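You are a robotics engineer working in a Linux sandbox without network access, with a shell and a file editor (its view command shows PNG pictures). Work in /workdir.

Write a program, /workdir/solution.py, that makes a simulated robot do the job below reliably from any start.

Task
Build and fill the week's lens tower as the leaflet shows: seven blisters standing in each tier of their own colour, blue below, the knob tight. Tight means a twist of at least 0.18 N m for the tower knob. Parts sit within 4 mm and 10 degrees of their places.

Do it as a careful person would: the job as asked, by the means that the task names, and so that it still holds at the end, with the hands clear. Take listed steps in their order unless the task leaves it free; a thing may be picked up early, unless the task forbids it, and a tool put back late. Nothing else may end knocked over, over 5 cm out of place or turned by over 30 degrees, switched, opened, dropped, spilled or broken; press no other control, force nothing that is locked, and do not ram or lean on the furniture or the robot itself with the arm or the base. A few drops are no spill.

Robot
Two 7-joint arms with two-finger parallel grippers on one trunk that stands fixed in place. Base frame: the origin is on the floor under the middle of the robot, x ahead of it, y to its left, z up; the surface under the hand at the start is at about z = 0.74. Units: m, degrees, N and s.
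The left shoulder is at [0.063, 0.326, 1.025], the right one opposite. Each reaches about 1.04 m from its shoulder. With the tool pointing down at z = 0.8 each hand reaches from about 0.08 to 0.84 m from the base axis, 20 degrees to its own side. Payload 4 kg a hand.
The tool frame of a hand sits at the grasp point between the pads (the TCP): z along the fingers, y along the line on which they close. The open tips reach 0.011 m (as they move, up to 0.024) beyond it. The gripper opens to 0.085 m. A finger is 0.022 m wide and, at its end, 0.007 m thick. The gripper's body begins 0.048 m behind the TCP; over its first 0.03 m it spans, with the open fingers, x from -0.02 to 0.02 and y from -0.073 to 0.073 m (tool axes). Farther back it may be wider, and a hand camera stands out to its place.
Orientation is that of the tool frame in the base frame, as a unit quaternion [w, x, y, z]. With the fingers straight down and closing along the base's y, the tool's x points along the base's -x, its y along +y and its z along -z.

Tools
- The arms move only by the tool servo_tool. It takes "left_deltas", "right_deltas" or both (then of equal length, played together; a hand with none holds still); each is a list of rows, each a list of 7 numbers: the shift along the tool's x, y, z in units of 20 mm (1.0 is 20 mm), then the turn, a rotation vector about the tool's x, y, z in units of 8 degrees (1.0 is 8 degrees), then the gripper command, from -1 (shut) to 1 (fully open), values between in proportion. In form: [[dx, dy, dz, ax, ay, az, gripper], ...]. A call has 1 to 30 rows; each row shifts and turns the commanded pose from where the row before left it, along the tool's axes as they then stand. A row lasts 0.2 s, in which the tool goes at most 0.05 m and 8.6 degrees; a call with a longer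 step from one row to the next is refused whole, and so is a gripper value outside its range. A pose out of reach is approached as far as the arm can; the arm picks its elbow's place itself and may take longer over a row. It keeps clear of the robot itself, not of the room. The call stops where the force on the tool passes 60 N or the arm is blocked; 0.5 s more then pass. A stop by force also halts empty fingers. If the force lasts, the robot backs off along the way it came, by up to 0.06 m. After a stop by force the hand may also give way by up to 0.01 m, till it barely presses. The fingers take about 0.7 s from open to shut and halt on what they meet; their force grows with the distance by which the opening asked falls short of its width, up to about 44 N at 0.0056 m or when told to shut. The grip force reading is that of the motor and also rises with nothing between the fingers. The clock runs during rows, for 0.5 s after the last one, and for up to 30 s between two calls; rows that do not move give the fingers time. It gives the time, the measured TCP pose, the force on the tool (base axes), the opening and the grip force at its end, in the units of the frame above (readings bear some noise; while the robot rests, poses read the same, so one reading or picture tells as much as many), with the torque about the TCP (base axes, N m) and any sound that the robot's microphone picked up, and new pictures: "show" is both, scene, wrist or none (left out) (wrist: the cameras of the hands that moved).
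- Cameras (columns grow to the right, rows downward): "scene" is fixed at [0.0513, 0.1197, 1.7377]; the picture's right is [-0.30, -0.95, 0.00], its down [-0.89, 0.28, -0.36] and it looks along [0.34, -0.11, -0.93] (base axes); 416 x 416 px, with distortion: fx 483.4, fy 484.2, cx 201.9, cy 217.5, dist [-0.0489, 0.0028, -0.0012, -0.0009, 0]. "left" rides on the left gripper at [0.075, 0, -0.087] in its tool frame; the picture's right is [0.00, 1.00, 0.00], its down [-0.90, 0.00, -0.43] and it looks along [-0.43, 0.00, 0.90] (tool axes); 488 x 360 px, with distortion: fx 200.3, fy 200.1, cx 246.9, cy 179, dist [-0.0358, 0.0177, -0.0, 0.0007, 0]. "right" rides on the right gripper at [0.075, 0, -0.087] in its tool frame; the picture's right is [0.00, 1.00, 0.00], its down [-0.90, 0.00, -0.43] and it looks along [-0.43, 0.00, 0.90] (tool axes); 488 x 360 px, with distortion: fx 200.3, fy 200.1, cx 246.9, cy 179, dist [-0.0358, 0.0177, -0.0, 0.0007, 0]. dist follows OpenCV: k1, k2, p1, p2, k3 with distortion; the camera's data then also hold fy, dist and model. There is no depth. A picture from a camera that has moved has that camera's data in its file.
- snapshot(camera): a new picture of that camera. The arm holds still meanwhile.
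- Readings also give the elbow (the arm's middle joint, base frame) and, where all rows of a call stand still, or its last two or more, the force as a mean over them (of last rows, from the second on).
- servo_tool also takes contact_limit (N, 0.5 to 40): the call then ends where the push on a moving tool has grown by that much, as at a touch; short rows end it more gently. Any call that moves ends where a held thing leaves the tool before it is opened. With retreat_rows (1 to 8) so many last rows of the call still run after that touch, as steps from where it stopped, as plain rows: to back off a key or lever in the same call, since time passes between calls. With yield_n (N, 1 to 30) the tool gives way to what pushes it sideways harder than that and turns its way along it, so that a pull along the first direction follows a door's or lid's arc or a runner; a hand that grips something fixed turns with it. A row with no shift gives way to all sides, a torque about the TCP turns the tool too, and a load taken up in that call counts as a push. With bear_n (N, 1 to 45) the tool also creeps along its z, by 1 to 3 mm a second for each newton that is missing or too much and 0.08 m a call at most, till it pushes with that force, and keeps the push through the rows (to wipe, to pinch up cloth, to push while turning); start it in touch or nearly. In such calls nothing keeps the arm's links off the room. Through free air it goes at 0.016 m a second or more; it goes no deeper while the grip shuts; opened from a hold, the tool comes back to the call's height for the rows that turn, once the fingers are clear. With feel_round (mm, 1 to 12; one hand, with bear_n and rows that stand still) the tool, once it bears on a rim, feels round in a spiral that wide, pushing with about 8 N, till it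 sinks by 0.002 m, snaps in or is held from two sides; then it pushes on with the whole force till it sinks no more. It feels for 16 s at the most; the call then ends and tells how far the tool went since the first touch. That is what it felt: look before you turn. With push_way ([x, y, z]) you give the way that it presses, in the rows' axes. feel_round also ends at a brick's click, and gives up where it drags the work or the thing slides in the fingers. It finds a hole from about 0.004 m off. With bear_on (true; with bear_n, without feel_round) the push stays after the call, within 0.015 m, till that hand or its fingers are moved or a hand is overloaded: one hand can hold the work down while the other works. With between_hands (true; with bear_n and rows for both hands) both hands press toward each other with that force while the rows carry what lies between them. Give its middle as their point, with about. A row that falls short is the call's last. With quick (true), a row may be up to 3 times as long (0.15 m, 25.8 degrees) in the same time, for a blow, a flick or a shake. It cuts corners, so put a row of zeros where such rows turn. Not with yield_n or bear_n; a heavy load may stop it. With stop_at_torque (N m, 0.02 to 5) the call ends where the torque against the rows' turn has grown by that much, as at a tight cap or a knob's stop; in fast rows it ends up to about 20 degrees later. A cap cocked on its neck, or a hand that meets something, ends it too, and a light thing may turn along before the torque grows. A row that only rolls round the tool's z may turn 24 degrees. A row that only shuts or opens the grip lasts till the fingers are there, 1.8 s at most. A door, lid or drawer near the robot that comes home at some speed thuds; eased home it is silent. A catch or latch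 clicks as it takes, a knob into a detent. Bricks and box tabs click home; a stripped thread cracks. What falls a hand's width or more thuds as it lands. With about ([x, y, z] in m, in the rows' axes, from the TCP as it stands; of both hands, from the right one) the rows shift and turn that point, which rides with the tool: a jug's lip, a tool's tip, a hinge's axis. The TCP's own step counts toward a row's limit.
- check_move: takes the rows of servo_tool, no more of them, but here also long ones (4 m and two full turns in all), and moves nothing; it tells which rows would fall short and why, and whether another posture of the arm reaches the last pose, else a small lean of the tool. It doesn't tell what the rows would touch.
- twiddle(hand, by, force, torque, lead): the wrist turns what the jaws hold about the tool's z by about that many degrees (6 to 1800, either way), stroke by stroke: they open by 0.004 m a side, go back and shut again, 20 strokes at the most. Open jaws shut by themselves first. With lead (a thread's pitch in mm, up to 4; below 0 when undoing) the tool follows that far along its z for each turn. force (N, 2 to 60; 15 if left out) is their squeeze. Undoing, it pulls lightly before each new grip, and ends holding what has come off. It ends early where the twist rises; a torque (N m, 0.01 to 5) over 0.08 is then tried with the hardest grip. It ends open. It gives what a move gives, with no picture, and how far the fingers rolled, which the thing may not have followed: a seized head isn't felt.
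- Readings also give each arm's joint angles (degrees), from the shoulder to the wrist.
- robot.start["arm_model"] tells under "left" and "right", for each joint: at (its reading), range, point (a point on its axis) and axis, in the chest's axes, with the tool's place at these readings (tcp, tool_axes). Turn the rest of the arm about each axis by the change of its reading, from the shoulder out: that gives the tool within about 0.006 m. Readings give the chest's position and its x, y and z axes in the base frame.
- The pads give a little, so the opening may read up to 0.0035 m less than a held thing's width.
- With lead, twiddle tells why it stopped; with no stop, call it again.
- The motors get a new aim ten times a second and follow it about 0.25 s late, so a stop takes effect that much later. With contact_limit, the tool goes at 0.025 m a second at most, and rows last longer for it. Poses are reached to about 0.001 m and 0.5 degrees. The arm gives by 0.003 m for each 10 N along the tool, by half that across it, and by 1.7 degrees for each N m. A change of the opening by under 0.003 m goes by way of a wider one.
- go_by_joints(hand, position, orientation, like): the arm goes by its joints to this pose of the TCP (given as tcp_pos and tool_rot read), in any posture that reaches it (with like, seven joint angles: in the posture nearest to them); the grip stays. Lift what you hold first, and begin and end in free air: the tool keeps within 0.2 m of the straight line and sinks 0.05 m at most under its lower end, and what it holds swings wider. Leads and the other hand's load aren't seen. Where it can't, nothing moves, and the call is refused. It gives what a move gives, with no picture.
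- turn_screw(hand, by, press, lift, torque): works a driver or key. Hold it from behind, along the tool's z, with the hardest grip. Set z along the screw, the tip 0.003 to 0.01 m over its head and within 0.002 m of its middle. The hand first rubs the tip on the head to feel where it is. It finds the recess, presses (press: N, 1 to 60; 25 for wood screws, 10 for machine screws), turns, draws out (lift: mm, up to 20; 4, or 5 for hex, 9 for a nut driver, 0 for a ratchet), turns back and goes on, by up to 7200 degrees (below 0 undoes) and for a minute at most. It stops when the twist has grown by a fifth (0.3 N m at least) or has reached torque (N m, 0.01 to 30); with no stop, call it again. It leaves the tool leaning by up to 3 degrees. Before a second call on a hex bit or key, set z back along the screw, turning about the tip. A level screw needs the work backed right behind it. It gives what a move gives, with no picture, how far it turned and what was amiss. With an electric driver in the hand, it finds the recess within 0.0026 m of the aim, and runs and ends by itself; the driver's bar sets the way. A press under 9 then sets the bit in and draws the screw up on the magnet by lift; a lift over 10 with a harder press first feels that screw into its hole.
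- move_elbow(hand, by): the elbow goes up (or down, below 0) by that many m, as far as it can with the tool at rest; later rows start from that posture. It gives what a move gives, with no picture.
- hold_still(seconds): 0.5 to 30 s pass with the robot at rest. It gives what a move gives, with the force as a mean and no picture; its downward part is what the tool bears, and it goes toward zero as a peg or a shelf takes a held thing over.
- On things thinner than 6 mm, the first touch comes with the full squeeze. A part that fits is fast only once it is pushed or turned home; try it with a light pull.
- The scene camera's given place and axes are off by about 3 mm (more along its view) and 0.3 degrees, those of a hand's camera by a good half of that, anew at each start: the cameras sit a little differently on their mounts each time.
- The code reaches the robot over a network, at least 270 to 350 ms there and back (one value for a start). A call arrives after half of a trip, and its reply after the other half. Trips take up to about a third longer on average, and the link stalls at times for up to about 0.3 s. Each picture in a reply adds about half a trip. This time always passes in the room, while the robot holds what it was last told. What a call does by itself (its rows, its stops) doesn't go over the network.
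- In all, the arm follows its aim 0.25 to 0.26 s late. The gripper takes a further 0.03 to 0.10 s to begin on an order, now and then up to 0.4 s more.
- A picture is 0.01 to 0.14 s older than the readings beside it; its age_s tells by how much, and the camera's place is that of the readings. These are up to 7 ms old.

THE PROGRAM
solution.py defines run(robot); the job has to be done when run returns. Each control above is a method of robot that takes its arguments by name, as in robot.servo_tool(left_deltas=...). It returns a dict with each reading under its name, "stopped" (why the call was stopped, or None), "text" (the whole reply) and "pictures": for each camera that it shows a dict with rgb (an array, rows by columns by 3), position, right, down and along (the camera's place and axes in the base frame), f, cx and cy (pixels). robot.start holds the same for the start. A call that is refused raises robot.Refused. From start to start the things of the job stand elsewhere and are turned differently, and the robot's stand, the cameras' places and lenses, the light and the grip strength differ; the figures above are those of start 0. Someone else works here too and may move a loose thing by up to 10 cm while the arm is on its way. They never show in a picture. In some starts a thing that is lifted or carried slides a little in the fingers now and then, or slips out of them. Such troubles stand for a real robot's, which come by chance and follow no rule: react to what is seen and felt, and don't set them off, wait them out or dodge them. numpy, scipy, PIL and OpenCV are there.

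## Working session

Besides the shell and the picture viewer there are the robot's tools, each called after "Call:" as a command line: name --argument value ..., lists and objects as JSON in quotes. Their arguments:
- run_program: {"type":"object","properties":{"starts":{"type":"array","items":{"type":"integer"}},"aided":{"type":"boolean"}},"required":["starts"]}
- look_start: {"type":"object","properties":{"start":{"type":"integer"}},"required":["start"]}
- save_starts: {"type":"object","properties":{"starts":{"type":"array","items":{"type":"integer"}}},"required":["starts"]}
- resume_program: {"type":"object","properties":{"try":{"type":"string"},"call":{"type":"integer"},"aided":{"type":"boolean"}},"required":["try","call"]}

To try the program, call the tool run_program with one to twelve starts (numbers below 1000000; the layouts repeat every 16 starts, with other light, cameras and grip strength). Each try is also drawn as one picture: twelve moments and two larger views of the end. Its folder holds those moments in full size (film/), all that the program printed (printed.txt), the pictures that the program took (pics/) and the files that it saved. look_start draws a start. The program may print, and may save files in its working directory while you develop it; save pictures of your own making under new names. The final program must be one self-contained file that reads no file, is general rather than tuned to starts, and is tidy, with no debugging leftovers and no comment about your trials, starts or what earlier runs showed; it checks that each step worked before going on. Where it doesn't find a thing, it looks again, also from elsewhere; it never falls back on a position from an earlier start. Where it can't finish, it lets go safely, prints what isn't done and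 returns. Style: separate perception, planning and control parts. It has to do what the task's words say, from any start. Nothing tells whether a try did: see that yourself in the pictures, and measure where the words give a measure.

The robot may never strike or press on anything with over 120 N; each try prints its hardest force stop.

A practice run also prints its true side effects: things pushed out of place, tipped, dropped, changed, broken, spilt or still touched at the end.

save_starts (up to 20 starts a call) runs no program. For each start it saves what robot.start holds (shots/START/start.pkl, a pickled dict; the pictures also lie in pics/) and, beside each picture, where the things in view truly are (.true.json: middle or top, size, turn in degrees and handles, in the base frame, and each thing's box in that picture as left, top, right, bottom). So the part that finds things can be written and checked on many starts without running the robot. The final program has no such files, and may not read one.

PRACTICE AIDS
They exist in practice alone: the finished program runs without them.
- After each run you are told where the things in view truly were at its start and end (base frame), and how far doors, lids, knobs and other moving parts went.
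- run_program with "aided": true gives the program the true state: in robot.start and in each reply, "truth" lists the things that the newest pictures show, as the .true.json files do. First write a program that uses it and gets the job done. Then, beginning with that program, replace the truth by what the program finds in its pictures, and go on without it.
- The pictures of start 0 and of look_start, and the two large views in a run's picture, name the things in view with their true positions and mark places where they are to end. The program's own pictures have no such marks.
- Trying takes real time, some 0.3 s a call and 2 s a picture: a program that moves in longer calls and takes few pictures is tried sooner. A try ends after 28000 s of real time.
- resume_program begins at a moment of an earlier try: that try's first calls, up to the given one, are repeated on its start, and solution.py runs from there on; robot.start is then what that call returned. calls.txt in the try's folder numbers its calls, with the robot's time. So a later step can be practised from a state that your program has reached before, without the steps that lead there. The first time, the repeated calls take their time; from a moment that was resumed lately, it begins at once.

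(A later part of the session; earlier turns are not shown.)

```bash
cd /workdir; cat src/e_planning.py
```

```text
# ======================================================================================
# Planning
# ======================================================================================

DOWN = pose(rotation=np.diag([-1.0, 1.0, -1.0]))
PAD_HALF = 11 * MM
UPPER_ARM, FOREARM, WRIST = 0.421, 0.314, 0.310
ROW_TURN = 8.0


def attitude(yaw, lean=0.0):
    """The tool pointing down, its camera behind that heading, and leaning toward its camera."""
    return turn('z', yaw) @ turn('y', -lean) @ DOWN


def look_pose(target, distance, yaw, lean=0.0, slant=10.0):
    """The tool's pose that has `target` in the camera's view, `slant` degrees off the fingers' way."""
    axes = attitude(yaw, lean)
    sight = np.array([-np.sin(np.radians(slant)), 0, np.cos(np.radians(slant))])
    return pose(np.asarray(target) - carry(axes, sight * distance + place(CAMERA_SEAT))) @ axes


def pinch(width, floor, lean):
    """The tool's pose, in a part's frame, that holds it with the pads' lowest edge at `floor`."""
    tip, axes = finger_reach(width), attitude(0, lean)
    touch = carry(axes, (6 * MM * np.sin(np.radians(lean)), 0, tip - 5 * MM))
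    lowest = min(carry(axes, (x, 0, tip))[2] for x in (-PAD_HALF, PAD_HALF))
    return shift(-touch[0], 0, floor - lowest) @ axes


def shallow_pinch(width, floor, lean, depth):
    """The same, with the pads reaching only `depth` past the part's middle, toward a table."""
    grip = pinch(width, floor, lean)
    side = np.sign(lean)
    reach = max(side * carry(grip, (x, 0, finger_reach(width)))[0] for x in (-PAD_HALF, PAD_HALF))
    return shift(side * (depth - reach)) @ grip


def hand_points(opening):
    """Points on the skin of the gripper, its camera and the wrist, in the tool's frame."""
    tip, inner = finger_reach(opening), opening / 2
    xs = np.linspace(-PAD_HALF, PAD_HALF, 5)
    half = [*product(xs, (inner, inner + 8 * MM), (tip, tip - 0.006, tip - 0.012)),
            *product(xs, (inner, inner + 0.015), (tip - 0.02, tip - 0.028, tip - 0.037)),
            *product((-0.02, 0, 0.02), (inner + 0.005, inner + 0.026), (tip - 0.045,)),
            *product((-0.02, 0, 0.02), np.linspace(0, max(0.05, inner + 0.031), 6), (-0.048, -0.063, -0.078))]
    body = [spokes(20) * radius - UP * back for radius, back in (
        (0.046, 0.083), (0.046, 0.095), (0.046, 0.11), (0.048, 0.125), (0.058, 0.14), (0.058, 0.16),
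        (0.058, 0.18), (0.052, 0.21), (0.052, 0.25), (0.058, 0.3))]
    camera = place(CAMERA_SEAT) + np.array(list(product((-0.02, 0, 0.02), (-0.022, 0, 0.022), (-0.03, 0.005))))
    bulge = list(product((0.045, 0.06, 0.075), np.linspace(-0.048, 0.048, 7), (-0.14, -0.16, -0.18)))
    return np.vstack([half, np.array(half) * (1, -1, 1), *body, camera, bulge])


def skin_points(shape):
    """Points on the outside of a part, in its own frame."""
    solids = shape.solids(pose())
    return np.vstack([*(solid.corners() for solid in solids), *(solid.skin(0.015)[0] for solid in solids)])


def clearance(tools, points, solids):
    """The least gap between the points, carried through those poses, and the solids."""
    cloud = np.vstack([carry(tool, points) for tool in tools])
    return min([solid.distance(cloud).min() for solid in solids], default=1.0)


def shoulder(side):
    return np.array([0.063, side * 0.328, 1.025])


def wound_yaws(tool, side, present):
    """The ways to count the tool's heading that keep the last joint in its range, the best first."""
    way = place(tool) - shoulder(side)
    seam = np.degrees(np.arctan2(way[1], way[0]))
    wound = (side * (heading(tool) - seam)) % 360
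    counts = [count for count in (wound, wound - 360, wound + 360) if -40 < count < 400]
    counts.sort(key=lambda count: abs(seam + side * count - present) + 1000 * (abs(count - 180) > 192))
    return [seam + side * count for count in counts]


def strain(tool, side):
    """0 for a pose that the arm takes with ease; it grows toward the limits of the joints."""
    wrist = carry(tool, (0, 0, -WRIST))
    span = np.linalg.norm(wrist - shoulder(side))
    way = (wrist - shoulder(side)) / span
    along = np.clip((UPPER_ARM ** 2 - FOREARM ** 2 + span ** 2) / (2 * span), 0, UPPER_ARM)
    elbow = shoulder(side) + along * way + np.sqrt(UPPER_ARM ** 2 - along ** 2) * unit(UP - way[2] * way)
    forearm = unit(wrist - elbow)
    bend = np.degrees(np.arccos(np.clip(forearm @ tool[:3, 2], -1, 1)))
    offset = place(tool) - shoulder(side)
    seam = abs(wrap(heading(tool) - np.degrees(np.arctan2(offset[1], offset[0]))))
    return float(3 * soft(span, 0.29, 0.24) + 3 * soft(span, 0.67, 0.73) + 2 * soft(bend, 40, 15)
                 + 3 * soft(bend, 98, 117) + soft(seam, 35, 0))


def between(start, start_yaw, end, end_yaw, step, swing=ROW_TURN):
    """Poses a row apart on the straight way from one pose to another."""
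    first, last = (turn('z', -yaw)[:3, :3] @ tool[:3, :3] for tool, yaw in ((start, start_yaw), (end, end_yaw)))
    rest = Rotation.from_matrix(first.T @ last).as_rotvec()
    way = place(end) - place(start)
    count = max(1, int(np.ceil(max(np.linalg.norm(way) / step,
                                   (abs(end_yaw - start_yaw) + np.degrees(np.linalg.norm(rest))) / swing))))
    return [upright(place(start) + way * share, start_yaw + (end_yaw - start_yaw) * share)
            @ pose(rotation=first) @ nudge(np.r_[0, 0, 0, rest * share])
            for share in np.arange(1, count + 1) / count]


def at_height(tool, height):
    return shift(z=height - tool[2, 3]) @ tool


def detour(start, end, centre, radius):
    """Level points from start to end that go round a circle instead of through it."""
    way = np.linspace(start[:2], end[:2], 60) - centre[:2]
    angles = np.unwrap(np.arctan2(way[:, 1], way[:, 0]))
    spans = np.maximum(np.hypot(*way.T), min(radius, *np.hypot(*way[[0, -1]].T)))
    gone = np.r_[0, np.cumsum(np.hypot(np.diff(spans), spans[1:] * np.diff(angles)) + 1e-9)]
    angles, spans = (np.interp(np.linspace(0, gone[-1], 60), gone, values) for values in (angles, spans))
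    return centre[:2] + spans[:, None] * np.c_[np.cos(angles), np.sin(angles)]


def plan_route(start, start_yaw, end, end_yaw, points, solids, step, avoid=None):
    """Up, across as low as the solids allow, and down; None if no height is clear.

    With `avoid`, a centre and a radius, the way across goes round that circle.
    """
    track = detour(place(start), place(end), *avoid) if avoid else np.linspace(start[:2, 3], end[:2, 3], 60)
    stretch = max(1, np.hypot(*np.diff(track, axis=0).T).sum() / max(apart(start, end), MM))

    def across(floor, spacing):
        tools = [start, *between(start, start_yaw, end, end_yaw, spacing / stretch)]
        spots = [np.interp(np.linspace(0, 1, len(tools)), np.linspace(0, 1, 60), column) for column in track.T]
        return [pose((x, y, max(tool[2, 3], floor)), tool[:3, :3]) for tool, x, y in zip(tools, *spots)]

    low, high = sorted((start[2, 3], end[2, 3]))
    for floor in np.r_[np.arange(low, high, 0.02), high + np.arange(0, 0.3, 0.02)]:
        if clearance(across(floor, 0.015), points, solids) > 0.015:
            first, *rest = across(floor, step)
            up = [*between(start, start_yaw, first, start_yaw, step), first] if floor > start[2, 3] else []
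            down = [rest[-1], *between(rest[-1], end_yaw, end, end_yaw, step)] if floor > end[2, 3] else []
            return up + rest + down
    return None


class Grip:
    """A way to hold a part: the tool's pose in the part's frame, and the width between the pads.

    The rank is 0 where the part can be built in as it is held, 1 where it can be stood upright
    for a better grip, and 2 or more where it can only be laid down some other way.
    `laid` is the part's attitude when it is put down. A part that tips as the fingers shut is
    approached at `pose` and ends up held at `held`.
    """

    def __init__(self, frame, width, rank, spare=0.016, laid=None, held=None):
        self.pose, self.width, self.rank, self.opening = frame, width, rank, width + spare
        self.laid = pose() if laid is None else laid
        self.held, self.tips = frame if held is None else held, held is not None

    def lean(self):
        return 180 - tilt(self.pose)

    def retreat(self, frame):
        """The way out from a part at `frame`: as nearly upward as the pads allow."""
        tool = frame @ (self.held if self.tips and frame[2, 2] > 0 else self.pose)
        return unit(UP - tool[2, 1] * tool[:3, 1])

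    def room(self, frame, solids):
        """The hand's clearance at a part; the finger tips are granted a closer pass than the rest."""
        points, tool = hand_points(self.opening), frame @ self.pose
        tips = points[:, 2] > finger_reach(self.opening) - 0.015
        tools = [pose(self.retreat(frame) * back) @ tool for back in (0, 0.012, 0.025)]
        return min(clearance(tools, points[tips], solids) + 6 * MM, clearance(tools, points[~tips], solids))


def round_grips(shape, seat, tower):
    """Grips across the hub. Low on the post, the hand has to lean to keep clear of the post's top."""
    width = 2 * shape.hub_radius
    floor = shape.height - 13 * MM if shape in (SPACER, KNOB) else shape.deck + 1.5 * MM
    grips = []
    for lean in (0, 10, 18, 26, 34, 45):
        frame = pinch(width, floor, lean)
        gap = clearance([seat @ frame], hand_points(width + 0.004), tower)
        note('lean', lean, 'gap %.1f' % (gap * 1e3))  #D
        grips += [Grip(turn('z', yaw) @ frame, width, int(gap < 4 * MM)) for yaw in range(0, 360, 15)]
    if shape in (TIER, LID):
        return grips + [rim_grip(shape, yaw, roll) for yaw, roll in product(range(0, 360, 20), (0, 180))]
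    aslant = pinch(width, floor, -45)
    across = shift(z=shape.height / 2) @ turn('y', -90) @ pinch(width, -6 * MM, 0)
    for yaw in range(0, 360, 20):
        about, back = turn('z', yaw), turn('z', -yaw)
        grips += [Grip(about @ aslant, width, 1),
                  Grip(about @ across, width, 2, laid=turn('y', 90) @ back),
                  Grip(turned_over(about, shape) @ aslant, width, 2, laid=turn('y', -90) @ back)]
    return grips


def rim_grip(shape, yaw, roll, pitch=25):
    """A grip on the rim of a disc that lies on its hub; it is put down on edge, to sink upright."""
    opening, gap = shape.deck + 0.014, shape.height - shape.deck
    level = turn('x', 90) @ turn('y', 90)
    tip = shift(0.003 + (gap - 8.5 * MM) / np.tan(np.radians(pitch)) - shape.radius, 0, 8.5 * MM - gap - shape.deck)
    approach = tip @ turn('y', pitch) @ level @ shift(0, opening / 2, -finger_reach(opening))
    held = shift(0.014 - shape.radius, 0, -shape.deck / 2) @ level @ shift(z=-finger_reach(shape.deck))
    about = turn('z', yaw) @ turn('x', 180)
    return Grip(about @ approach @ turn('z', roll), shape.deck, 2, 0.014, turn('y', 45) @ turn('z', -yaw),
                about @ held @ turn('z', roll))


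def blister_grips(slot_lean):
    """Grips on the plate above the rails, across the rails, and from end to end."""
    on_plate, width = shift(y=BLISTER.plate / 2 - BLISTER.half_depth), 2 * BLISTER.half_width
    depth = BLISTER.half_depth - 0.8 * MM

    def grip(frame, width, rank, spare):
        flat = squared_up(DOWN @ inverse(frame), BLISTER, 60)
        return Grip(frame, width, rank, spare, pose(rotation=flat[:3, :3]) if rank >= 2 else None)

    def plate_grip(yaw, lean, rank):
        frame = on_plate @ turn('z', yaw) @ pinch(0, BLISTER.rail_height + 3 * MM, lean)
        return grip(frame, BLISTER.plate, rank, 0.014)

    grips = [plate_grip(180, slot_lean, 0)]
    grips += [plate_grip(yaw, lean, 1 + (abs(lean) > 50))
              for yaw, lean in product((0, 180), (0, 20, -20, 35, -35, 48, -48, 90, -90))]
    grips += [grip(turn('z', yaw) @ shallow_pinch(width, 5 * MM, lean, depth), width, 1 + (abs(lean) > 50), 0.011)
              for yaw, lean in product((90, -90), (33, 40, 48, 70, 90, -90))]
    grips += [grip(shift(z=BLISTER.height / 2) @ turn('x', face) @ turn('z', yaw) @ pinch(BLISTER.height, -depth, 0),
                   BLISTER.height, 2.5, 0.011) for face, yaw in product((90, -90), (0, 180))]
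    return grips


def floor_at(height):
    return Box(pose(), (-2, -2, 0), (2, 2, height))


def floor_under(part):
    """The table or the mat, whichever a part lies on."""
    lowest = carry(part.pose, skin_points(part.shape))[:, 2].min()
    return floor_at(MAT_TOP if lowest > MAT_TOP - 3 * MM else TABLE_TOP)


class Scene:
    """What is known of the things on the table. The stack begins with the foot."""

    def __init__(self):
        self.loose, self.fixtures, self.stack, self.mat_points = [], [], [], []

    @property
    def foot(self):
        return self.stack[0]

    def named(self, name):
        return [part for part in self.loose if part.name == name]

    def parts(self, without=None):
        blisters = [Part('blister', BLISTER, tier.colour, tier.pose @ TIER.seat(day))
                    for tier in self.stack for day in tier.filled]
        return [part for part in [*self.loose, *self.fixtures, *self.stack, *blisters]
                if part is not without and part.located]

    def solids(self, without=None):
        return [solid for part in self.parts(without) for solid in part.solids()]

    def next_seat(self):
        """The pose of the next part on the post, turned as the foot is."""
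        return self.foot.pose @ shift(z=sum(part.shape.height for part in self.stack))

    def add_to_stack(self, part, frame):
        self.loose.remove(part)
        self.stack.append(part)
        part.pose, part.located = frame, True
        self.move_tower(frame)

    def move_tower(self, frame):
        """Puts the axis of every part of the stack through that pose."""
        for part in self.stack:
            part.pose = pose((*frame[:2, 3], part.pose[2, 3]), part.pose[:3, :3])

    def free_spots(self, radius, near, most=5):
        """Clear places on the mat for a thing of that radius, the roomiest and nearest first."""
        hull = cv2.convexHull(np.array(self.mat_points)[:, :2].astype(np.float32))
        spots = np.array([(x, y, MAT_TOP + 0.012) for x, y in GRID[::6, ::6].reshape(-1, 2)
                          if cv2.pointPolygonTest(hull, (x, y), True) > min(radius, 0.025)])
        room = np.min([solid.distance(spots) for solid in self.solids()], 0) - radius
        merit = np.minimum(room, 0.06) - 0.1 * np.linalg.norm(spots[:, :2] - near[:2], axis=1) - (room < 0.01)
        chosen = []
        while len(chosen) < most and merit.max() > -0.5:
            chosen.append(spots[merit.argmax(), :2])
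            merit[np.linalg.norm(spots[:, :2] - chosen[-1], axis=1) < 0.035] = -1
        return chosen
```

```bash
cd /workdir; cat src/d_stray.py
```

```text
# ======================================================================================
# Perception: finding a part that has fallen, however it lies
# ======================================================================================

BODY, LABEL, EITHER = range(3)


def covered(view, solids, margin=2):
    """1 in the pixels on which the solids stand."""
    mask = np.zeros(view.rgb.shape[:2], np.uint8)
    for solid in solids:
        points = solid.corners()
        if view.depth(points).min() < 0.02:
            points = np.vstack([points, solid.skin(0.01)[0]])
        points = points[view.depth(points) >= 0.02]
        if len(points):
            cv2.fillConvexPoly(mask, cv2.convexHull(np.round(view.project(points)).astype(np.int32)), 1)
    return cv2.dilate(mask, np.ones((2 * margin + 1,) * 2, np.uint8)).astype(np.float32)


class Evidence:
    """How far each pixel of a view speaks for the body or the label of a missing part."""

    def __init__(self, view, colour, others):
        def mask(parts, margin):
            return covered(view, [solid for part in parts for solid in part.solids()], margin)

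        label = view.colours['label']
        known_grey = mask([other for other in others if other.shape not in (TIER, RACK)], 2)
        if colour == 'white':
            body, known_body = cv2.morphologyEx(label, cv2.MORPH_OPEN, np.ones((5, 5))), known_grey
        else:
            body = view.colours['grey' if colour == 'dark' else colour]
            if colour == 'dark':
                body = body * (1 - cv2.dilate(cv2.erode(body, np.ones((45, 45))), np.ones((61, 61))))
            known_body = mask([other for other in others if other.colour == colour or other.shape is LEAFLET], 3)
        new_body, new_label = body * (1 - known_body), label * (1 - known_grey) * (colour in TIER_TINTS)
        for_body, for_label = new_body - 0.6 * (1 - body), new_label - 0.15 * (1 - label) - 0.6 * body
        self.view = view
        self.sharp = np.dstack([for_body, for_label, np.maximum(for_body, for_label)]) * view.open_sight[..., None]
        self.blurred = cv2.GaussianBlur(self.sharp, (0, 0), 2)
        beside_body = np.maximum(cv2.dilate(new_body, np.ones((15, 15))), known_body)
        self.hint = np.maximum(np.maximum(for_body, for_label * beside_body), 0) * view.open_sight


def surface(shape):
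    """Points on a part's outside, their normals times their areas, and what each looks like."""
    solids = shape.solids(pose())
    spacing = 3.5 * MM if size_of(shape) < 0.04 else 9 * MM
    points, normals = (np.vstack(field) for field in zip(*(solid.skin(spacing) for solid in solids)))
    outside = np.all([solid.distance(points + unit(normals) * 0.1 * MM) > 0 for solid in solids], 0)
    points, normals = points[outside], normals[outside]
    kinds = np.full(len(points), BODY)
    if isinstance(shape, Blister):
        front = normals[:, 1] < 0
        kinds[front & (np.abs(points[:, 0]) < 7 * MM)] = EITHER
        kinds[front & (points[:, 2] < shape.rail_height)] = LABEL
    return points - UP * shape.height / 2, normals, kinds


def size_of(shape):
    return shape.height / 2 if isinstance(shape, Blister) else shape.radius


def support_for(skin, middles, evidence, sharp=True):
    """For each pose of a part's middle: the evidence on its silhouettes, and their area."""
    points, normals, kinds = skin
    axes = middles[:, :3, :3].astype(np.float32)
    placed = points.astype(np.float32) @ axes.transpose(0, 2, 1) + middles[:, None, :3, 3].astype(np.float32)
    total, area = np.zeros(len(middles)), np.zeros(len(middles))
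    for item in evidence:
        sight = np.einsum('nij,ni->nj', axes, unit(item.view.eye - middles[:, :3, 3]))
        weight = np.maximum(sight @ normals.T, 0)
        facing = np.nonzero(weight)
        pixels = np.zeros((*weight.shape, 2), np.float32)
        pixels[facing] = item.view.project(placed[facing])
        values = item.view.at(pixels, item.sharp if sharp else item.blurred)[:, np.arange(len(kinds)), kinds]
        total += (weight * values).sum(1)
        area += weight.sum(1)
    sunk = np.maximum(TABLE_TOP - placed[..., 2].min(1), 0)
    on_its_head = soft(-middles[:, 2, 2], 0.7, 0.9) * (kinds != BODY).any()
    return total - area * (sunk / 0.02 + 0.3 * on_its_head), area


def likely_spots(shape, evidence, others, near, span, most=3):
    """The points near a place, just over some support, at which the views show something unexplained."""
    size = size_of(shape)
    steps = np.arange(-span, span, size / 5)
    grid = np.array(list(product(near[0] + steps, near[1] + steps, np.arange(MAT_TOP, 0.93, size / 4))))
    votes, counts = np.zeros(len(grid)), np.zeros(len(grid))
    for item in evidence:
        view = item.view
        blur = 0.4 * size * view.focal[0] / np.linalg.norm(view.eye - (*near[:2], MAT_TOP))
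        pixels = view.project(grid).reshape(len(steps), -1, 2)
        seen = view.at(pixels, view.open_sight).ravel()
        votes += seen * np.sqrt(view.at(pixels, cv2.GaussianBlur(item.hint, (0, 0), blur)).ravel())
        counts += seen
    votes /= np.maximum(counts, min(len(evidence), 2.5))
    grid, votes = grid[votes > 0.2], votes[votes > 0.2]
    gap = grid[:, 2] - TABLE_TOP - 4 * MM
    for other in others:
        for solid in other.solids():
            distance = solid.distance(grid)
            gap = np.minimum(gap, np.where((distance > 0) & (other.shape is LEAFLET), 1, distance))
    votes *= (gap > 0) * soft(gap, size + 0.016, size + 6 * MM)
    spots = []
    while len(spots) < most and votes.max(initial=0) > 0.22:
        spots.append(grid[votes.argmax()])
        votes[np.linalg.norm(grid - spots[-1], axis=1) < 1.3 * size] = 0
    return spots


def dome_contrast(middle, views):
    """Above 0 where the back of a blister is rougher at its dome than at its top, as it should be."""
    patch = np.array(list(product(np.arange(-10, 11), [-1.6], np.arange(6, 20)))) * MM
    contrast = 0.0
    for view in views:
        facing = max(unit(view.eye - place(middle)) @ middle[:3, 1] - 0.3, 0)
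        dome, top = (np.log(view.at(view.project(carry(middle, patch * (1, 1, end)))[None]) @ LIGHT + 0.05).std()
                     for end in (-1, 1))
        contrast += facing * (dome - top) / (dome + top + 1e-6)
    return contrast


def climb(skin, middles, evidence, size, random, first_stage=0):
    """Improves each pose by trial, in ever smaller steps, and drops the worse ones on the way."""
    for keep, reach, sharp in ((48, 1.0, False), (24, 0.6, False), (12, 0.35, True), (6, 0.15, True))[first_stage:]:
        middles = middles[:keep]
        for _ in range(3):
            steps = random.normal(size=(len(middles), 1200 // keep, 6)) * reach * np.repeat([0.13 * size, 0.17], 3)
            steps[:, 0] = 0
            tries = (middles[:, None] @ nudges(steps.reshape(-1, 6)).reshape(*steps.shape[:2], 4, 4))
            scores = support_for(skin, tries.reshape(-1, 4, 4), evidence, sharp)[0].reshape(steps.shape[:2])
            middles = tries[np.arange(len(tries)), scores.argmax(1)][np.argsort(-scores.max(1))]
    return middles[0]


def rough_pose(shape, evidence, spot):
    """The pose near a spot whose silhouettes cover most of the evidence."""
    skin, size, random = surface(shape), size_of(shape), np.random.default_rng(0)
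    middles = np.tile(np.eye(4), (5000, 1, 1))
    middles[:, :3, :3] = Rotation.from_quat(random.normal(size=(len(middles), 4))).as_matrix()
    middles[:, :3, 3] = spot + random.normal(size=(len(middles), 3)) * size / 4
    scores = support_for(skin, middles, evidence, sharp=False)[0]
    best = climb(skin, middles[np.argsort(-scores)], evidence, size, random)
    if shape is BLISTER and best[2, 2] < 0.7 and dome_contrast(best, [item.view for item in evidence]) < -0.2:
        best = climb(skin, (best @ turn('y', 180))[None], evidence, size, random, 2)
    return best @ shift(z=-shape.height / 2)


def agreement(shape, frame, evidence):
    """From -0.6 to 1: how well the colours on a part's silhouettes suit it."""
    (total,), (area,) = support_for(surface(shape), (frame @ shift(z=shape.height / 2))[None], evidence)
    return total / area


def squared_up(frame, shape, within):
    """The pose turned about its middle so that its steepest axis is plumb, if it nearly is."""
    axis = frame[:3, np.abs(frame[2, :3]).argmax()]
    axis = axis * np.sign(axis[2])
    if axis[2] < np.cos(np.radians(within)):
        return frame
    middle = pose(carry(frame, UP * shape.height / 2))
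    swing = unit(np.cross(axis, UP)) * np.arccos(min(axis[2], 1))
    return middle @ nudge(np.r_[0, 0, 0, swing]) @ inverse(middle) @ frame


def standing_blister(spot, yaws, views, solids):
    """The fit of a blister that stands near a spot, in a rack or on the mat or the table."""
    guesses = [upright((*spot[:2], level), yaw) for level, yaw in product((RACK_FLOOR, MAT_TOP, TABLE_TOP), yaws)]
    guesses = [guess for _, guess in search_shape(SUNK_BLISTER, guesses, views, 9 * MM, solids=solids)[:3]]
    return max((fit_level(SUNK_BLISTER, guess, views, solids) for guess in guesses), key=lambda fit: fit.share)


def fallen_blister(spot, evidence, views, solids):
    """Gives the pose of a blister at a spot, and whether it stands upright; or None."""
    standing = standing_blister(spot, range(0, 360, 15), views, solids)
    note('standing? %.2f %.2f' % (standing.share, agreement(BLISTER, standing.pose, evidence)), standing.count, brief(standing.pose))  #D
    stands = (standing.count > 80 and agreement(BLISTER, standing.pose, evidence) > 0.6 - 1.2 * standing.share
              and all(solid.distance(carry(standing.pose, UP * 0.02)) > 0 for solid in solids))
    if stands and standing.share > 0.75:
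        return standing.pose, True
    rough = rough_pose(BLISTER, evidence, spot)
    fit = fit_shape(BLISTER, rough, views, (2.3 * MM, 2.3 * MM, 2.3 * MM, 5, 5, 5), solids, (3, 2, 1.5))
    colours = agreement(BLISTER, rough, evidence)
    note('fallen? %.2f share %.2f' % (colours, fit.share), brief(rough), brief(fit.pose))  #D
    if stands and standing.share > max(0.55, fit.share - 0.1):
        return standing.pose, True
    if colours < 0.15 or fit.share < 0.25 or colours + fit.share < 0.75:
        return None
    return squared_up(fit.pose if fit.share > 0.45 else rough, BLISTER, 5), False


def hole_contrast(frame, views):
    """Above 0 where the views show a hole in the knob's underside, and below 0 where it is plain."""
    hole = np.vstack([spokes(8) * radius for radius in (1.5 * MM, 3 * MM)])
    face = np.vstack([spokes(16) * radius for radius in (8 * MM, 11 * MM)])
    contrast = 0.0
    for view in views:
        facing = max(unit(place(frame) - view.eye) @ frame[:3, 2] - 0.2, 0)
        inner, outer = (view.at(view.project(carry(frame, points))[None])[0] @ LIGHT for points in (hole, face))
        contrast += facing * (1 - np.percentile(inner, 25) / max(np.median(outer), 0.01) - 0.17)
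    return contrast


def fit_either_way_up(shape, frame, views, solids):
    """The better fit of a round part that fills that disc, with its top up or down."""
    fits = []
    for guess in (frame, turned_over(frame, shape)):
        if shape is TIER and guess[2, 2] > 0:
            guess = search_shape(TIER, [guess @ turn('z', yaw) for yaw in np.arange(0, DAY_ANGLE, 4)],
                                 views, 4 * MM, solids=solids)[0][1]
        doubt = (*[0.1 * shape.radius] * 3, 5, 5, 5 if shape is TIER else 1e-3)
        fits.append(fit_shape(shape, guess, views, doubt, solids, (6, 4, 2, 1.5)))
    note('either way', [('%.2f' % fit.share, fit.count, brief(fit.pose)) for fit in fits])  #D
    best = max(fits, key=lambda fit: fit.share + (1 if shape is SPACER else 0.05) * fit.pose[2, 2])
    if shape is KNOB:
        note('hole', [round(hole_contrast(f, views), 3) for f in (best.pose, turned_over(best.pose, KNOB))])  #D
        best.pose = max(best.pose, turned_over(best.pose, KNOB), key=lambda way: hole_contrast(way, views))
    return best


def fallen_round(shape, rough, evidence, views, solids):
    """Gives the share of the edges of a round part near `rough` that fit, and its pose."""
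    fit = fit_either_way_up(shape, rough, views, solids)
    note('fallen? %.2f share %.2f' % (agreement(shape, fit.pose, evidence), fit.share), brief(rough), brief(fit.pose))  #D
    return fit.share * (fit.count >= 40 and agreement(shape, fit.pose, evidence) > 0.2), fit.pose


def find_lost(shape, colour, views, others, near):
    """Gives the pose of a part near a place, however it lies, and whether it stands as it should; or None."""
    solids = [solid for other in others if other.shape is not RACK for solid in other.solids()]
    evidence = [Evidence(view, colour, others) for view in views]
    spots = likely_spots(shape, evidence, others, near, 0.13)
    if shape is BLISTER:
        return next(filter(None, (fallen_blister(spot, evidence, views, solids) for spot in spots)), None)
    share, frame = 0, None
    for rough in chain(find_round(shape, colour, views, others), (rough_pose(shape, evidence, spot) for spot in spots)):
        share, frame = max((share, frame), fallen_round(shape, rough, evidence, views, solids), key=lambda fit: fit[0])
        if share > 0.75:
            break
    if share < 0.58:
        return None
    if tilt(frame) < 30 and frame[2, 3] < MAT_TOP + 4 * MM:
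        return fit_resting(shape, frame, views, solids).pose, True
    return squared_up(frame, shape, 4), False
```

```bash
cd /workdir; cat src/c_shapes.py
```

```text
# ======================================================================================
# Perception: the shapes of the parts
# ======================================================================================

TABLE_TOP, MAT_TOP = 0.740, 0.748
DAYS = 7
DAY_ANGLE = 360.0 / DAYS

NOT_WOOD = np.array([-0.8, -0.1, 0.9])
LIGHT = np.array([0.2, 0.35, 0.45])
WHITE = np.array([-0.3, 0.1, 1.0])
PALE = np.array([-0.7, 0.0, 1.2])
DARK = np.array([-0.9, -0.2, 0.5])
NOT_TIER = np.array([0.4, 0.7, -1.0])
TIER_TINTS = {'blue': np.array([-0.5, 0.3, 0.7]), 'purple': np.array([0.5, -1.0, 0.5])}


def drum(eye, radius, low, high, tint, count, foot=True):
    """The silhouette of a cylinder along z; without `foot`, its lower rim is left out."""
    outlines = []
    for height, sense in ((high, 1), (low, -1))[:1 + foot]:
        rim = circle(radius, height, tint, count)
        wall_in_sight = ((eye - rim.points) * rim.outward).sum(1) > 0
        rim = Outline(rim.points, rim.along, rim.outward + sense * UP, tint)
        outlines.append(rim[wall_in_sight != (sense * (eye[2] - height) > 0)])
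    span = np.hypot(*eye[:2])
    sides = int((high - low) * span / np.linalg.norm(eye) / (3 * MM))
    if span > 1.5 * radius and sides:
        for sense in (1, -1):
            angle = np.arctan2(eye[1], eye[0]) + sense * np.arccos(radius / span)
            out = np.array([np.cos(angle), np.sin(angle), 0])
            outlines.append(line(out * radius + UP * low, out * radius + UP * high, out, tint, sides))
    return joined(outlines)


def near_rim(eye, radius, height, tint, count):
    """The edge between a cylinder's top and the part of its wall that is in sight."""
    top = circle(radius, height, tint, count)
    return top[(unit(eye - top.points) * top.outward).sum(1) > 0.25]


def underside(eye, radius, thickness, bore, tint):
    """A disc as it shows from below: plain, with its bore."""
    return drum(eye, radius, 0, thickness, tint, 84) + circle(bore, 0, LIGHT, 28, hole=True)


def box_silhouette(eye, low, high, tint, spacing):
    ends, lines = np.array([low, high]), []
    for a in range(3):
        b, c = (a + 1) % 3, (a + 2) % 3
        for i, j in ((0, 0), (0, 1), (1, 0), (1, 1)):
            out = np.zeros(3)
            out[b], out[c] = 2 * i - 1, 2 * j - 1
            corners = ends.copy()
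            corners[:, b], corners[:, c] = ends[i, b], ends[j, c]
            facing = (eye - corners[0]) * out
            if (facing[b] > 0) != (facing[c] > 0):
                way = corners[1] - corners[0]
                seen = np.linalg.norm(np.cross(way, unit(eye - corners.mean(0))))
                lines.append(line(*corners, out, tint, max(1, round(seen / spacing))))
    return joined(lines)


class Foot:
    radius, height = 74.2 * MM, 16 * MM
    post_radius, post_top, stud_radius, stud_top = 10 * MM, 146 * MM, 5 * MM, 162 * MM

    def outline(self, eye):
        return (drum(eye, self.radius, 0, self.height, DARK, 110, foot=False)
                + near_rim(eye, self.radius, self.height, LIGHT, 110))

    def masks(self, frame):
        return [Cylinder(frame, self.post_radius + 3 * MM, self.height, self.stud_top + 3 * MM)]

    def solids(self, frame):
        return [Cylinder(frame, self.radius, 0, self.height),
                Cylinder(frame, self.post_radius, 0, self.post_top),
                Cylinder(frame, self.stud_radius, 0, self.stud_top)]


class Tier:
    """Its x axis runs through the middle of a slot, and through a flat of the bore."""
    radius, deck, height, hub_radius, bore = 59 * MM, 20 * MM, 34.2 * MM, 17 * MM, 9.45 * MM
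    slot_from, slot_to, slot_half, slot_floor = 25.5 * MM, 54.8 * MM, 4.7 * MM, 4 * MM

    def __init__(self, filled=(), tint=NOT_WOOD):
        self.tint = tint
        a, b, w, z, gap = self.slot_from, self.slot_to, self.slot_half, self.deck, 2 * MM
        day = (line((a + gap, w, z), (b - gap, w, z), (0, -1, 0), LIGHT, 10)
               + line((a + gap, -w, z), (b - gap, -w, z), (0, 1, 0), LIGHT, 10)
               + line((a, gap - w, z), (a, w - gap, z), (1, 0, 0), LIGHT, 3)
               + line((b, gap - w, z), (b, w - gap, z), (-1, 0, 0), LIGHT, 3))
        flat = line((self.bore, -3 * MM, self.height), (self.bore, 3 * MM, self.height), (-1, 0, 0), LIGHT, 3)
        self.slots = joined([(flat if k in filled else day + flat).moved(turn('z', -DAY_ANGLE * k))
                             for k in range(DAYS)])

    def outline(self, eye):
        if eye[2] < 0:
            return underside(eye, self.radius, self.deck, self.bore + 0.5 * MM, self.tint)
        return (self.slots + drum(eye, self.radius, 0, self.deck, self.tint, 84, foot=False)
                + near_rim(eye, self.radius, self.deck, LIGHT, 84))

    def masks(self, frame):
        return [Cylinder(frame, self.hub_radius + 1.5 * MM, MM, self.height - 0.7 * MM)]

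    def solids(self, frame):
        return [Cylinder(frame, self.radius, 0, self.deck), Cylinder(frame, self.hub_radius, 0, self.height)]

    def seat(self, day):
        """The pose of the blister of that day, in the tier's frame; the days run clockwise."""
        return turn('z', -DAY_ANGLE * day) @ shift((self.slot_from + self.slot_to) / 2, 0, self.slot_floor)


class Spacer:
    radius, height, bore = 15.3 * MM, 26 * MM, 10.4 * MM
    hub_radius, deck = radius, height

    def outline(self, eye):
        outline = drum(eye, self.radius, 0, self.height, PALE, 40)
        if unit(eye)[2] < 0.5:
            return outline
        return outline + circle(self.bore, self.height, LIGHT, 28, hole=True)

    def masks(self, frame):
        return []

    def solids(self, frame):
        return [Cylinder(frame, self.radius, 0, self.height)]


class ThreadedSpacer(Spacer):
    """A spacer as it shows on the post, against the colour of a tier."""

    def outline(self, eye):
        return drum(eye, self.radius, 0, self.height, NOT_TIER, 60)


class Lid:
    radius, deck, height, hub_radius, bore = 58.5 * MM, 4 * MM, 16 * MM, 15 * MM, 10.3 * MM

    def outline(self, eye):
        if eye[2] < 0:
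            return underside(eye, self.radius, self.deck, self.bore, WHITE)
        return circle(self.radius, self.deck, WHITE, 90) + circle(self.bore, self.height, LIGHT, 28, hole=True)

    def masks(self, frame):
        return [Cylinder(frame, self.hub_radius + 1.5 * MM, MM, self.height - 0.7 * MM)]

    def solids(self, frame):
        return [Cylinder(frame, self.radius, 0, self.deck), Cylinder(frame, self.hub_radius, 0, self.height)]


class Knob:
    radius, height, pitch = 15.8 * MM, 18.5 * MM, 1.25 * MM
    hub_radius, deck = radius, height

    def outline(self, eye):
        return (drum(eye, self.radius, 0, self.height, DARK, 40)
                + near_rim(eye, self.radius, self.height, LIGHT, 40))

    def masks(self, frame):
        return []

    def solids(self, frame):
        return [Cylinder(frame, self.radius, 0, self.height)]


class Blister:
    """A plate with the label toward -y and, on its other side, a dome between two low rails."""
    half_width, half_depth, height = 13.8 * MM, 4 * MM, 46 * MM
    plate, rail, rail_height = 2.4 * MM, 2 * MM, 27.5 * MM

    def __init__(self, sunk=0.0):
        self.sunk = sunk

    def blocks(self):
        w, d, z = self.half_width, self.half_depth, self.sunk
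        blocks = [((-w, -d, z), (w, self.plate - d, self.height)),
                  ((-w, -d, z), (self.rail - w, d, self.rail_height)),
                  ((w - self.rail, -d, z), (w, d, self.rail_height))]
        return blocks if self.sunk else [*blocks, ((-w, -d, 0), (w, d, self.rail))]

    def outline(self, eye):
        blocks = self.blocks()
        edges = joined([box_silhouette(eye, low, high, NOT_WOOD, 1.3 * MM) for low, high in blocks])
        across = unit(np.cross(edges.along, edges.points - eye))
        across *= np.sign((across * edges.outward).sum(1))[:, None]
        beside = eye + 2 * (edges.points + 0.8 * MM * across - eye)
        dome = ((-9 * MM, -self.half_depth, 4 * MM), (9 * MM, self.half_depth, 22 * MM))
        covered = np.any([Box(pose(), *block).hides(eye, beside) for block in [*blocks, dome]], 0)
        if self.sunk:
            covered |= edges.points[:, 2] < self.sunk + 0.5 * MM
        return Outline(edges.points, edges.along, across, edges.tint)[~covered]

    def masks(self, frame):
        return []

    def solids(self, frame):
        w, d = self.half_width, self.half_depth
        return [Box(frame, (-w, -d, 0), (w, d, self.rail_height)),
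                Box(frame, (-w, -d, self.rail_height), (w, self.plate - d, self.height))]


class Rack:
    """The length of rack that belongs to one blister, in that blister's frame."""

    def solids(self, frame):
        return [Box(frame, (-0.023, -0.028, -4 * MM), (0.023, 0.028, 12 * MM))]


class Leaflet:
    """Its origin is the middle of its lower edge; it leans back along x."""
    half_width, length, lean = 0.212, 0.30, 30.0

    def outline(self, eye):
        w, tint = self.half_width, PALE
        edges = line((0, -w, 0), (0, w, 0), -UP, tint, 40)
        for y in (-w, w):
            edges += line((0, y, 0), (0, y, 0.6 * self.length), (0, y / w, 0), tint, 20)
        return edges.moved(turn('y', self.lean))

    def masks(self, frame):
        return []

    def solids(self, frame):
        return [Box(frame @ turn('y', self.lean), (0, -self.half_width, 0), (0.15, self.half_width, self.length))]


FOOT, TIER, SPACER, LID, KNOB, LEAFLET = Foot(), Tier(), Spacer(), Lid(), Knob(), Leaflet()
BLISTER, SUNK_BLISTER, RACK = Blister(), Blister(sunk=16 * MM), Rack()


def turned_over(frame, shape):
    """The pose of a round part that fills the same disc the other way up."""
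    return frame @ shift(z=shape.deck) @ turn('x', 180)


class Part:
    """A thing on the table, and where it was seen last.

    It is not `located` while it is in a hand or lost, and not `resting` while it lies askew.
    """

    def __init__(self, name, shape, colour, frame):
        self.name, self.shape, self.colour, self.pose = name, shape, colour, frame
        self.located, self.resting = True, True
        self.filled, self.put_down_at = [], []

    def solids(self):
        return self.shape.solids(self.pose)

    def appearance(self):
        """Its shape as it shows when it is part of the tower."""
        if self.shape is TIER:
            return Tier(self.filled, TIER_TINTS[self.colour])
        return ThreadedSpacer() if self.shape is SPACER else self.shape

    def middle(self):
        return carry(self.pose, UP * self.shape.height / 2)
```

```bash
cd /workdir; cat src/d_search.py; cat dev/env.py; cat tmp/n.sh; cat dev/drop.py
```

```text
# ======================================================================================
# Perception: finding the parts on the table
# ======================================================================================

CELL = 2.5 * MM
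GRID = np.stack(np.meshgrid(np.arange(0.12, 0.88, CELL), np.arange(-0.62, 0.62, CELL), indexing='ij'), -1)


class Overhead:
    """A view's colours laid out on a level plane, as a map seen from above."""

    def __init__(self, view, height):
        spots = np.dstack([GRID, np.full(GRID.shape[:2], height)])[::4, ::4]
        rows, columns = np.indices(GRID.shape[:2], np.float32) / 4
        self.view = view
        self.pixels = cv2.remap(view.project(spots).astype(np.float32), columns, rows, cv2.INTER_LINEAR,
                                borderMode=cv2.BORDER_REPLICATE)
        self.seen = view.at(self.pixels, view.open_sight)

    def ring(self, colour, inner, outer):
        """The mean of a colour in a ring round each cell, and the share of that ring in sight."""
        cells = np.arange(-int(outer / CELL), int(outer / CELL) + 1) * CELL
        span = np.hypot(*np.meshgrid(cells, cells))
        ring = ((span >= inner) & (span <= outer)).astype(np.float32)
        shade = self.view.at(self.pixels, self.view.colours[colour]) * self.seen
        total, share = (cv2.filter2D(image, -1, ring / ring.sum(), borderType=cv2.BORDER_CONSTANT)
                        for image in (shade, self.seen))
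        return total / np.maximum(share, 0.05), share


def disc_likeness(plan, colour, radius):
    inside, inside_seen = plan.ring(colour, 0, radius)
    beyond, beyond_seen = plan.ring(colour, radius + 6 * MM, radius + 16 * MM)
    wood, _ = plan.ring('wood', radius + 6 * MM, radius + 16 * MM)
    return (np.maximum(inside - 0.8 * beyond, 0) * soft(wood, 0.1, 0.5),
            soft(np.minimum(inside_seen, beyond_seen), 0.4, 1.0))


def spacer_likeness(plan):
    rim, _ = plan.ring('light', 10 * MM, 15 * MM)
    bore, _ = plan.ring('light', 0, 8 * MM)
    beyond, seen = plan.ring('light', 20 * MM, 28 * MM)
    wood, _ = plan.ring('wood', 20 * MM, 28 * MM)
    return (np.sqrt(soft(rim - beyond, 0, 0.6) * soft(rim - bore, -0.05, 0.6)) * soft(wood, 0.2, 0.6),
            soft(seen, 0.6, 1.0))


def blister_likeness(plan, colour):
    inside, seen = plan.ring(colour, 0, 10 * MM)
    wood, _ = plan.ring('wood', 22 * MM, 32 * MM)
    return np.sqrt(np.maximum(inside, 0)) * soft(wood, 0.2, 0.5), soft(seen, 0.7, 1.0)


def likely_places(views, height, likeness, spacing, most, solids, room):
    """The level places that look most like a thing in the views, and have `room` to the solids."""
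    maps = [likeness(Overhead(view, height)) for view in views]
    score = sum(value * weight for value, weight in maps) / np.maximum(sum(weight for _, weight in maps), 0.5)
    places = []
    while len(places) < most and score.max() >= 0.15:
        best = GRID[np.unravel_index(np.argmax(score), score.shape)]
        free = all(solid.distance(np.r_[best, MAT_TOP + 0.01]) > room for solid in solids)
        places += [best] * free
        score[np.hypot(GRID[..., 0] - best[0], GRID[..., 1] - best[1]) < (spacing if free else 0.012)] = 0
    return places


def foot_heading(views, frame):
    """The foot's turn, from the seven day labels; each faces a flat of the post."""
    angles = np.radians(np.arange(0, 360, 1.0))
    spots = np.array([np.c_[r * np.cos(angles), r * np.sin(angles), np.full(len(angles), FOOT.height)]
                      for r in np.arange(62, 69) * MM])
    spots, wave = carry(frame, spots), 0
    for view in views:
        seen = view.sees(spots, FOOT.masks(frame)).all(0)
        if seen.sum() > 100:
            light = np.log(view.at(view.project(spots)) @ LIGHT + 0.05).mean(0)[seen]
            wave += ((light - light.mean()) * np.exp(1j * DAYS * angles[seen])).sum()
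    return np.degrees(np.angle(wave)) / DAYS


def nearest_views(views, position, most):
    """The views that show a place from closest by."""
    point = np.array([[position[0], position[1], MAT_TOP + 0.015]])
    showing = [view for view in views if view.sees(point, margin=25)[0]]
    return sorted(showing, key=lambda view: np.linalg.norm(view.eye - point))[:most]


def resting_guesses(shape, position):
    """The ways in which a part may rest at a place; a small one may lean on the mat's edge."""
    on_mat, on_table = (shift(position[0], position[1], z) for z in (MAT_TOP, TABLE_TOP))
    if shape is TIER:
        return [base @ turn('z', yaw) for base in (on_mat, on_table) for yaw in np.arange(8) * DAY_ANGLE / 8]
    if shape not in (SPACER, KNOB):
        return [on_mat] if shape is FOOT else [on_mat, on_table]
    middle = shift(z=shape.height / 2)
    leaning = [on_mat @ shift(z=-2 * MM) @ middle @ turn('z', way) @ turn('y', 22) @ turn('z', -way)
               @ inverse(middle) for way in range(0, 360, 45)]
    return [on_mat, on_table, *leaning]


def fit_resting(shape, guess, views, solids=()):
    """Fits a part in all its freedoms, then lays it flat where it is nearly so."""
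    small = shape.radius < 0.03
    lean, spin = (8 if small else 3), (5 if shape is TIER else 1e-3)
    fit = fit_shape(shape, guess, views, (4 * MM, 4 * MM, 3 * MM, lean, lean, spin), solids, (4, 3, 2, 1.5))
    if tilt(fit.pose) > (8 if small else 2.5):
        return fit
    x, y, z = place(fit.pose)
    flat = upright((x, y, MAT_TOP if z > (MAT_TOP + TABLE_TOP) / 2 else TABLE_TOP), heading(fit.pose))
    return fit_level(shape, flat, views, solids, (2, 1.5))


def fit_level(shape, guess, views, solids=(), reaches=(4, 2, 1.5)):
    """Fits only where a part stands on its support, and how it is turned."""
    spin = 1e-3 if shape in (FOOT, SPACER, LID, KNOB) else 5
    return fit_shape(shape, guess, views, (4 * MM, 4 * MM, 1e-5, 1e-3, 1e-3, spin), solids, reaches)


def fit_mount(shape, guess, views, solids=()):
    """Fits the camera's seat to its views of a part at a known height; gives the part's pose, or None."""
    mount, lean = views[0].mount, 4 if tilt(guess) > 1 else 1e-3
    earlier, doubt = mount.error, (5 * MM, 5 * MM, 0.1 * MM * lean, lean, lean, 5 if shape is TIER else 1e-3)
    fit = fit_shape(shape, guess, views, doubt, solids, (5, 4, 3, 2, 1.5, 1.5), mount)
    note('fit mount', type(shape).__name__, np.round(fit.shares, 2), mount.error[:3] * 1e3, brief(fit.pose))  #D
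    if (min(fit.shares) if shape is TIER else fit.share) > 0.6:
        return fit.pose
    mount.error = earlier
    return None


def recognise_at(shape, position, views, solids=(), span=9 * MM):
    """Gives (score, fit) for a round part near a place, or None."""
    views = nearest_views(views, position, 4)
    views = [view for view in views if view.mount is views[0].mount][:3]
    if not views:
        return None
    score, guess = search_shape(shape, resting_guesses(shape, position), views, span, solids=solids)[0]
    if score < 0.3:
        return None
    fit = (fit_level if shape is FOOT else fit_resting)(shape, guess, views, solids)
    note('recognise', type(shape).__name__, len(views), 'score %.2f share %.2f' % (score, fit.share), brief(fit.pose))  #D
    return (score * fit.share, fit) if fit.share > 0.5 else None


def find_round(shape, colour, views, others=(), count=1):
    """The poses of the `count` best round parts of that shape and colour that the views show."""
    small = shape.radius < 0.03
    likeness = spacer_likeness if shape is SPACER else lambda plan: disc_likeness(plan, colour, shape.radius)
    height = MAT_TOP + {SPACER: 0.020, KNOB: 0.008, LID: 0.004}.get(shape, 0.016)
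    solids = [solid for other in others for solid in other.solids()]
    places = likely_places(views, height, likeness, 1.8 * shape.radius, count + (4 if small else 1),
                           solids, 0.5 * shape.radius)
    found = [result for result in (recognise_at(shape, at, views, solids) for at in places) if result]
    return [fit.pose for _, fit in sorted(found, key=lambda result: -result[0])[:count]]


def find_leaflet(views, foot):
    guesses = [upright((foot[0, 3] + 0.18, foot[1, 3], TABLE_TOP + 4 * MM), yaw) for yaw in np.arange(-24, 25, 2)]
    guess = search_shape(LEAFLET, guesses, views, 0.12, 5 * MM)[0][1]
    fit = fit_level(LEAFLET, guess, views)
    return fit.pose if fit.share > 0.5 else None


RACK_FLOOR, RACK_PITCH = MAT_TOP + 4 * MM, 52 * MM


def find_blisters(colour, views, others):
    """The poses of the blisters of that colour that stand in their racks."""
    solids = [solid for other in others for solid in other.solids()]
    places = likely_places(views, RACK_FLOOR + 0.032, lambda plan: blister_likeness(plan, colour),
                           30 * MM, 12, solids, 0.012)
    found = []
    while places and len(found) < DAYS:
        at = places.pop(0)
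        near = nearest_views(views, at, 3)
        if not near or any(np.hypot(*(other[:2, 3] - at)) < 0.025 for other in found):
            continue
        for yaws in ((0, 180), np.arange(15, 360, 15)):
            guesses = [upright((*at, RACK_FLOOR), yaw) for yaw in yaws]
            score, guess = search_shape(SUNK_BLISTER, guesses, near, 12 * MM, solids=solids)[0]
            if score < 0.25:
                break
            fit = fit_level(SUNK_BLISTER, guess, near, solids)
            note('blister?', colour, 'score %.2f share %.2f' % (score, fit.share), brief(fit.pose))  #D
            if score > 0.5 and fit.share > 0.5:
                found.append(fit.pose)
                places = [carry(fit.pose, (0, y, 0))[:2] for y in (-RACK_PITCH, RACK_PITCH)] + places
                break
    return found


def refit_blister(frame, view):
    """The pose of a standing blister close to where it was, whichever way it faces; or None."""
    guess = search_shape(SUNK_BLISTER, [frame, frame @ turn('z', 180)], [view], 7 * MM, MM)[0][1]
    fit = fit_level(SUNK_BLISTER, guess, [view])
    note('refit blister share %.2f' % fit.share, (place(fit.pose) - place(frame)) * 1e3, brief(fit.pose))  #D
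    return fit.pose if fit.share > 0.5 else None


def label_contrast(view, frame, colour):
    """How much paler the label of a blister in its slot is than the band above: 1, or 0 with none."""
    across = np.array([-12, -11, -10, -9, 9, 10, 11, 12])
    label, band = (np.array(list(product(xs, [-BLISTER.half_depth / MM], zs))) * MM
                   for xs, zs in ((np.arange(-11, 12, 2), np.arange(19, 26)), (across, np.arange(31, 43))))
    label, band = (np.log(np.maximum(view.at(view.project(carry(frame, points))[None])[0].mean(0), 0) + 0.04)
                   for points in (label, band))
    return float((band - label) @ {'blue': (-1, 0, 1), 'purple': (0.9, -1.8, 0.9)}[colour])


def fit_on_post(shape, frame, view, solids):
    """Fits a part that should sit on the post at `frame`, leaving its height free."""
    if shape.radius < 0.03:
        return fit_shape(shape, frame, [view], (0.4 * MM, 0.4 * MM, 4 * MM, 1e-3, 1e-3, 1e-3), solids, (6, 4, 2, 1.5))
    yaws, spin = (np.arange(-24, 25, 4), 5) if isinstance(shape, Tier) else ([0], 1e-3)
    guess = search_shape(shape, [frame @ turn('z', yaw) for yaw in yaws], [view], 8 * MM, solids=solids)[0][1]
    return fit_shape(shape, guess, [view], (2 * MM, 2 * MM, 2 * MM, 1e-3, 1e-3, spin), solids)
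import glob,pickle,sys,os
def source(names=None):
    fs=sorted(glob.glob('/workdir/src/*.py'))
    return ''.join(open(f).read() for f in fs)
for _f in sorted(glob.glob('/workdir/src/*.py')): exec(compile(open(_f).read(),_f,'exec'))
exec(open('/workdir/dev/hook.py').read()); _S['echo']=True
np.set_printoptions(precision=2,suppress=True,linewidth=170)
def q2R(q): return Rotation.from_quat([q[1],q[2],q[3],q[0]]).as_matrix()
def oldview(f,mount=None):
    d=pickle.load(open(f,'rb')); v=View(d['pic'],d['op'],mount or Mount()); v.truth=d['truth']; return v
def draw(view,items,centre=None,half=60,S=600,solids=(),gain=True):
    """items: list of (shape,frame) or point arrays"""
    pts=[]
    for it in items:
        if isinstance(it,tuple):
            sh,fr=it; o=sh.outline(carry(inverse(fr),view.eye)); P=carry(fr,o.points); P=P[view.sees(P,[*solids,*sh.masks(fr)])]
        else: P=np.array(it).reshape(-1,3)
        pts.append(view.project(P))
    c=np.vstack(pts).mean(0) if centre is None else view.project(np.array(centre))
    k=S/(2*half); M=np.array([[-k,0,S/2+k*c[0]],[0,-k,S/2+k*c[1]]])
    im=cv2.warpAffine(view.rgb[:,:,::-1].copy(),M,(S,S),flags=cv2.INTER_CUBIC)
    im=im*(245./np.percentile(im,99.7) if gain else 150)
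    im=np.clip(im,0,255).astype(np.uint8)
    for p,col in zip(pts,[(0,0,255),(0,255,0),(0,255,255),(255,0,255)]*9):
        for q in p@M[:,:2].T+M[:,2]: cv2.circle(im,(int(q[0]*16),int(q[1]*16)),20,col,-1,cv2.LINE_AA,4)
    return im
def sheet(ims,nc,out='/workdir/tmp/a.png'):
    ims=list(ims)
    while len(ims)%nc: ims.append(ims[0]*0)
    cv2.imwrite(out,np.vstack([np.hstack(ims[i:i+nc]) for i in range(0,len(ims),nc)]))
def label(im,t): cv2.putText(im,str(t),(4,16),0,0.5,(0,255,255),1,cv2.LINE_AA); return im
SH={'Foot':FOOT,'Tier':TIER,'Spacer':SPACER,'Lid':LID,'Knob':KNOB,'Blister':BLISTER,'Leaflet':LEAFLET,'Rack':RACK}
class Log:
    def __init__(s,d):
        s.d=d if d.startswith('/') else '/workdir/runs/'+d; s.L=pickle.load(open(s.d+'/log.pkl','rb')); s.P={}
        for i,e in enumerate(s.L):
            for c,p in e.get('pics',{}).items(): s.P[p['no']]=(i,c,p,e.get('state'))
        s.files=[f for f in sorted(glob.glob(s.d+'/pics/*.png')) if not os.path.basename(f).startswith('000_')]
        s.files.sort(key=lambda f:int(os.path.basename(f).split('_')[0]))
    def view(s,n,mount=None):
        i,c,p,st=s.P[n]; m=mount or Mount()
        if mount is None: m.error=st['mount']
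        v=View({**p,'rgb':cv2.imread(s.files[n-1])[:,:,::-1]},st['opening'],m); v.state=st; v.call=i+1
        v.parts=[Part(a,SH.get(b),{'foot':'dark','knob':'dark','lid':'white','spacer':'white','blister':'blue' if f[2,3]<.8 else 'purple'}.get(a,a.split()[0]),f) for a,b,f in st['parts']]; return v
def full(v,w=488): return cv2.resize(np.clip(v.rgb[::-1,::-1,::-1]*150,0,255).astype(np.uint8),(w,w*360//488),interpolation=cv2.INTER_AREA if w<488 else cv2.INTER_CUBIC)
#!/bin/bash
# n.sh run pattern [width]
grep -v "blister?\|recognise\| lean [0-9]* gap" /workdir/runs/$1/notes.txt | grep -e "$2" | cut -c1-${3:-150}

# development: lets parts fall at random rows of their first carry
_P = {'blister': 0.3, 'other': 0.3}
_D = {'done': set(), 'left': None, 'part': None, 'rng': None}
def _tamper(name, k):
    j = _S['job']
    if name != 'servo_tool' or j is None: return k
    a = next((a for a in j.arms.both if a.load and a.name + '_deltas' in k), None)
    if a is None: _D['left'] = None; return k
    if _D['rng'] is None: _D['rng'] = np.random.default_rng(int(abs(a.robot.start['left_tcp_pos'][0]) * 1e4 + a.robot.start['left_joint angles'][0] * 10) % 99991 + _SEED)
    if id(a.load) not in _D['done']:
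        _D['done'].add(id(a.load)); _D.setdefault('keep', []).append(a.load)
        _D['left'] = int(_D['rng'].integers(5, 21)) if _D['rng'].random() < _P['blister' if a.load.shape is BLISTER else 'other'] else None
    rows = [list(r) for r in k[a.name + '_deltas']]
    if _D['left'] is None or 'contact_limit' in k or rows[0][6] > -1: return k
    if _D['left'] >= len(rows): _D['left'] -= len(rows); return k
    n, _D['left'] = _D['left'], None
    rows = (rows + [[0.0] * 6 + [-1.0]] * 6)[:min(n + 6, 30)]
    for r in rows[n:n + 3]: r[6] = 2 * (a.grip.width + 0.008) / WIDE_OPEN - 1
    rows[-1][:6] = [0.0] * 6
    note('DROP', a.load.name, 'row', n)
    return {a.name + '_deltas': rows}
_S['tamper'] = _tamper; _SEED = 1; _CAP[:] = [1800, 4500]
```

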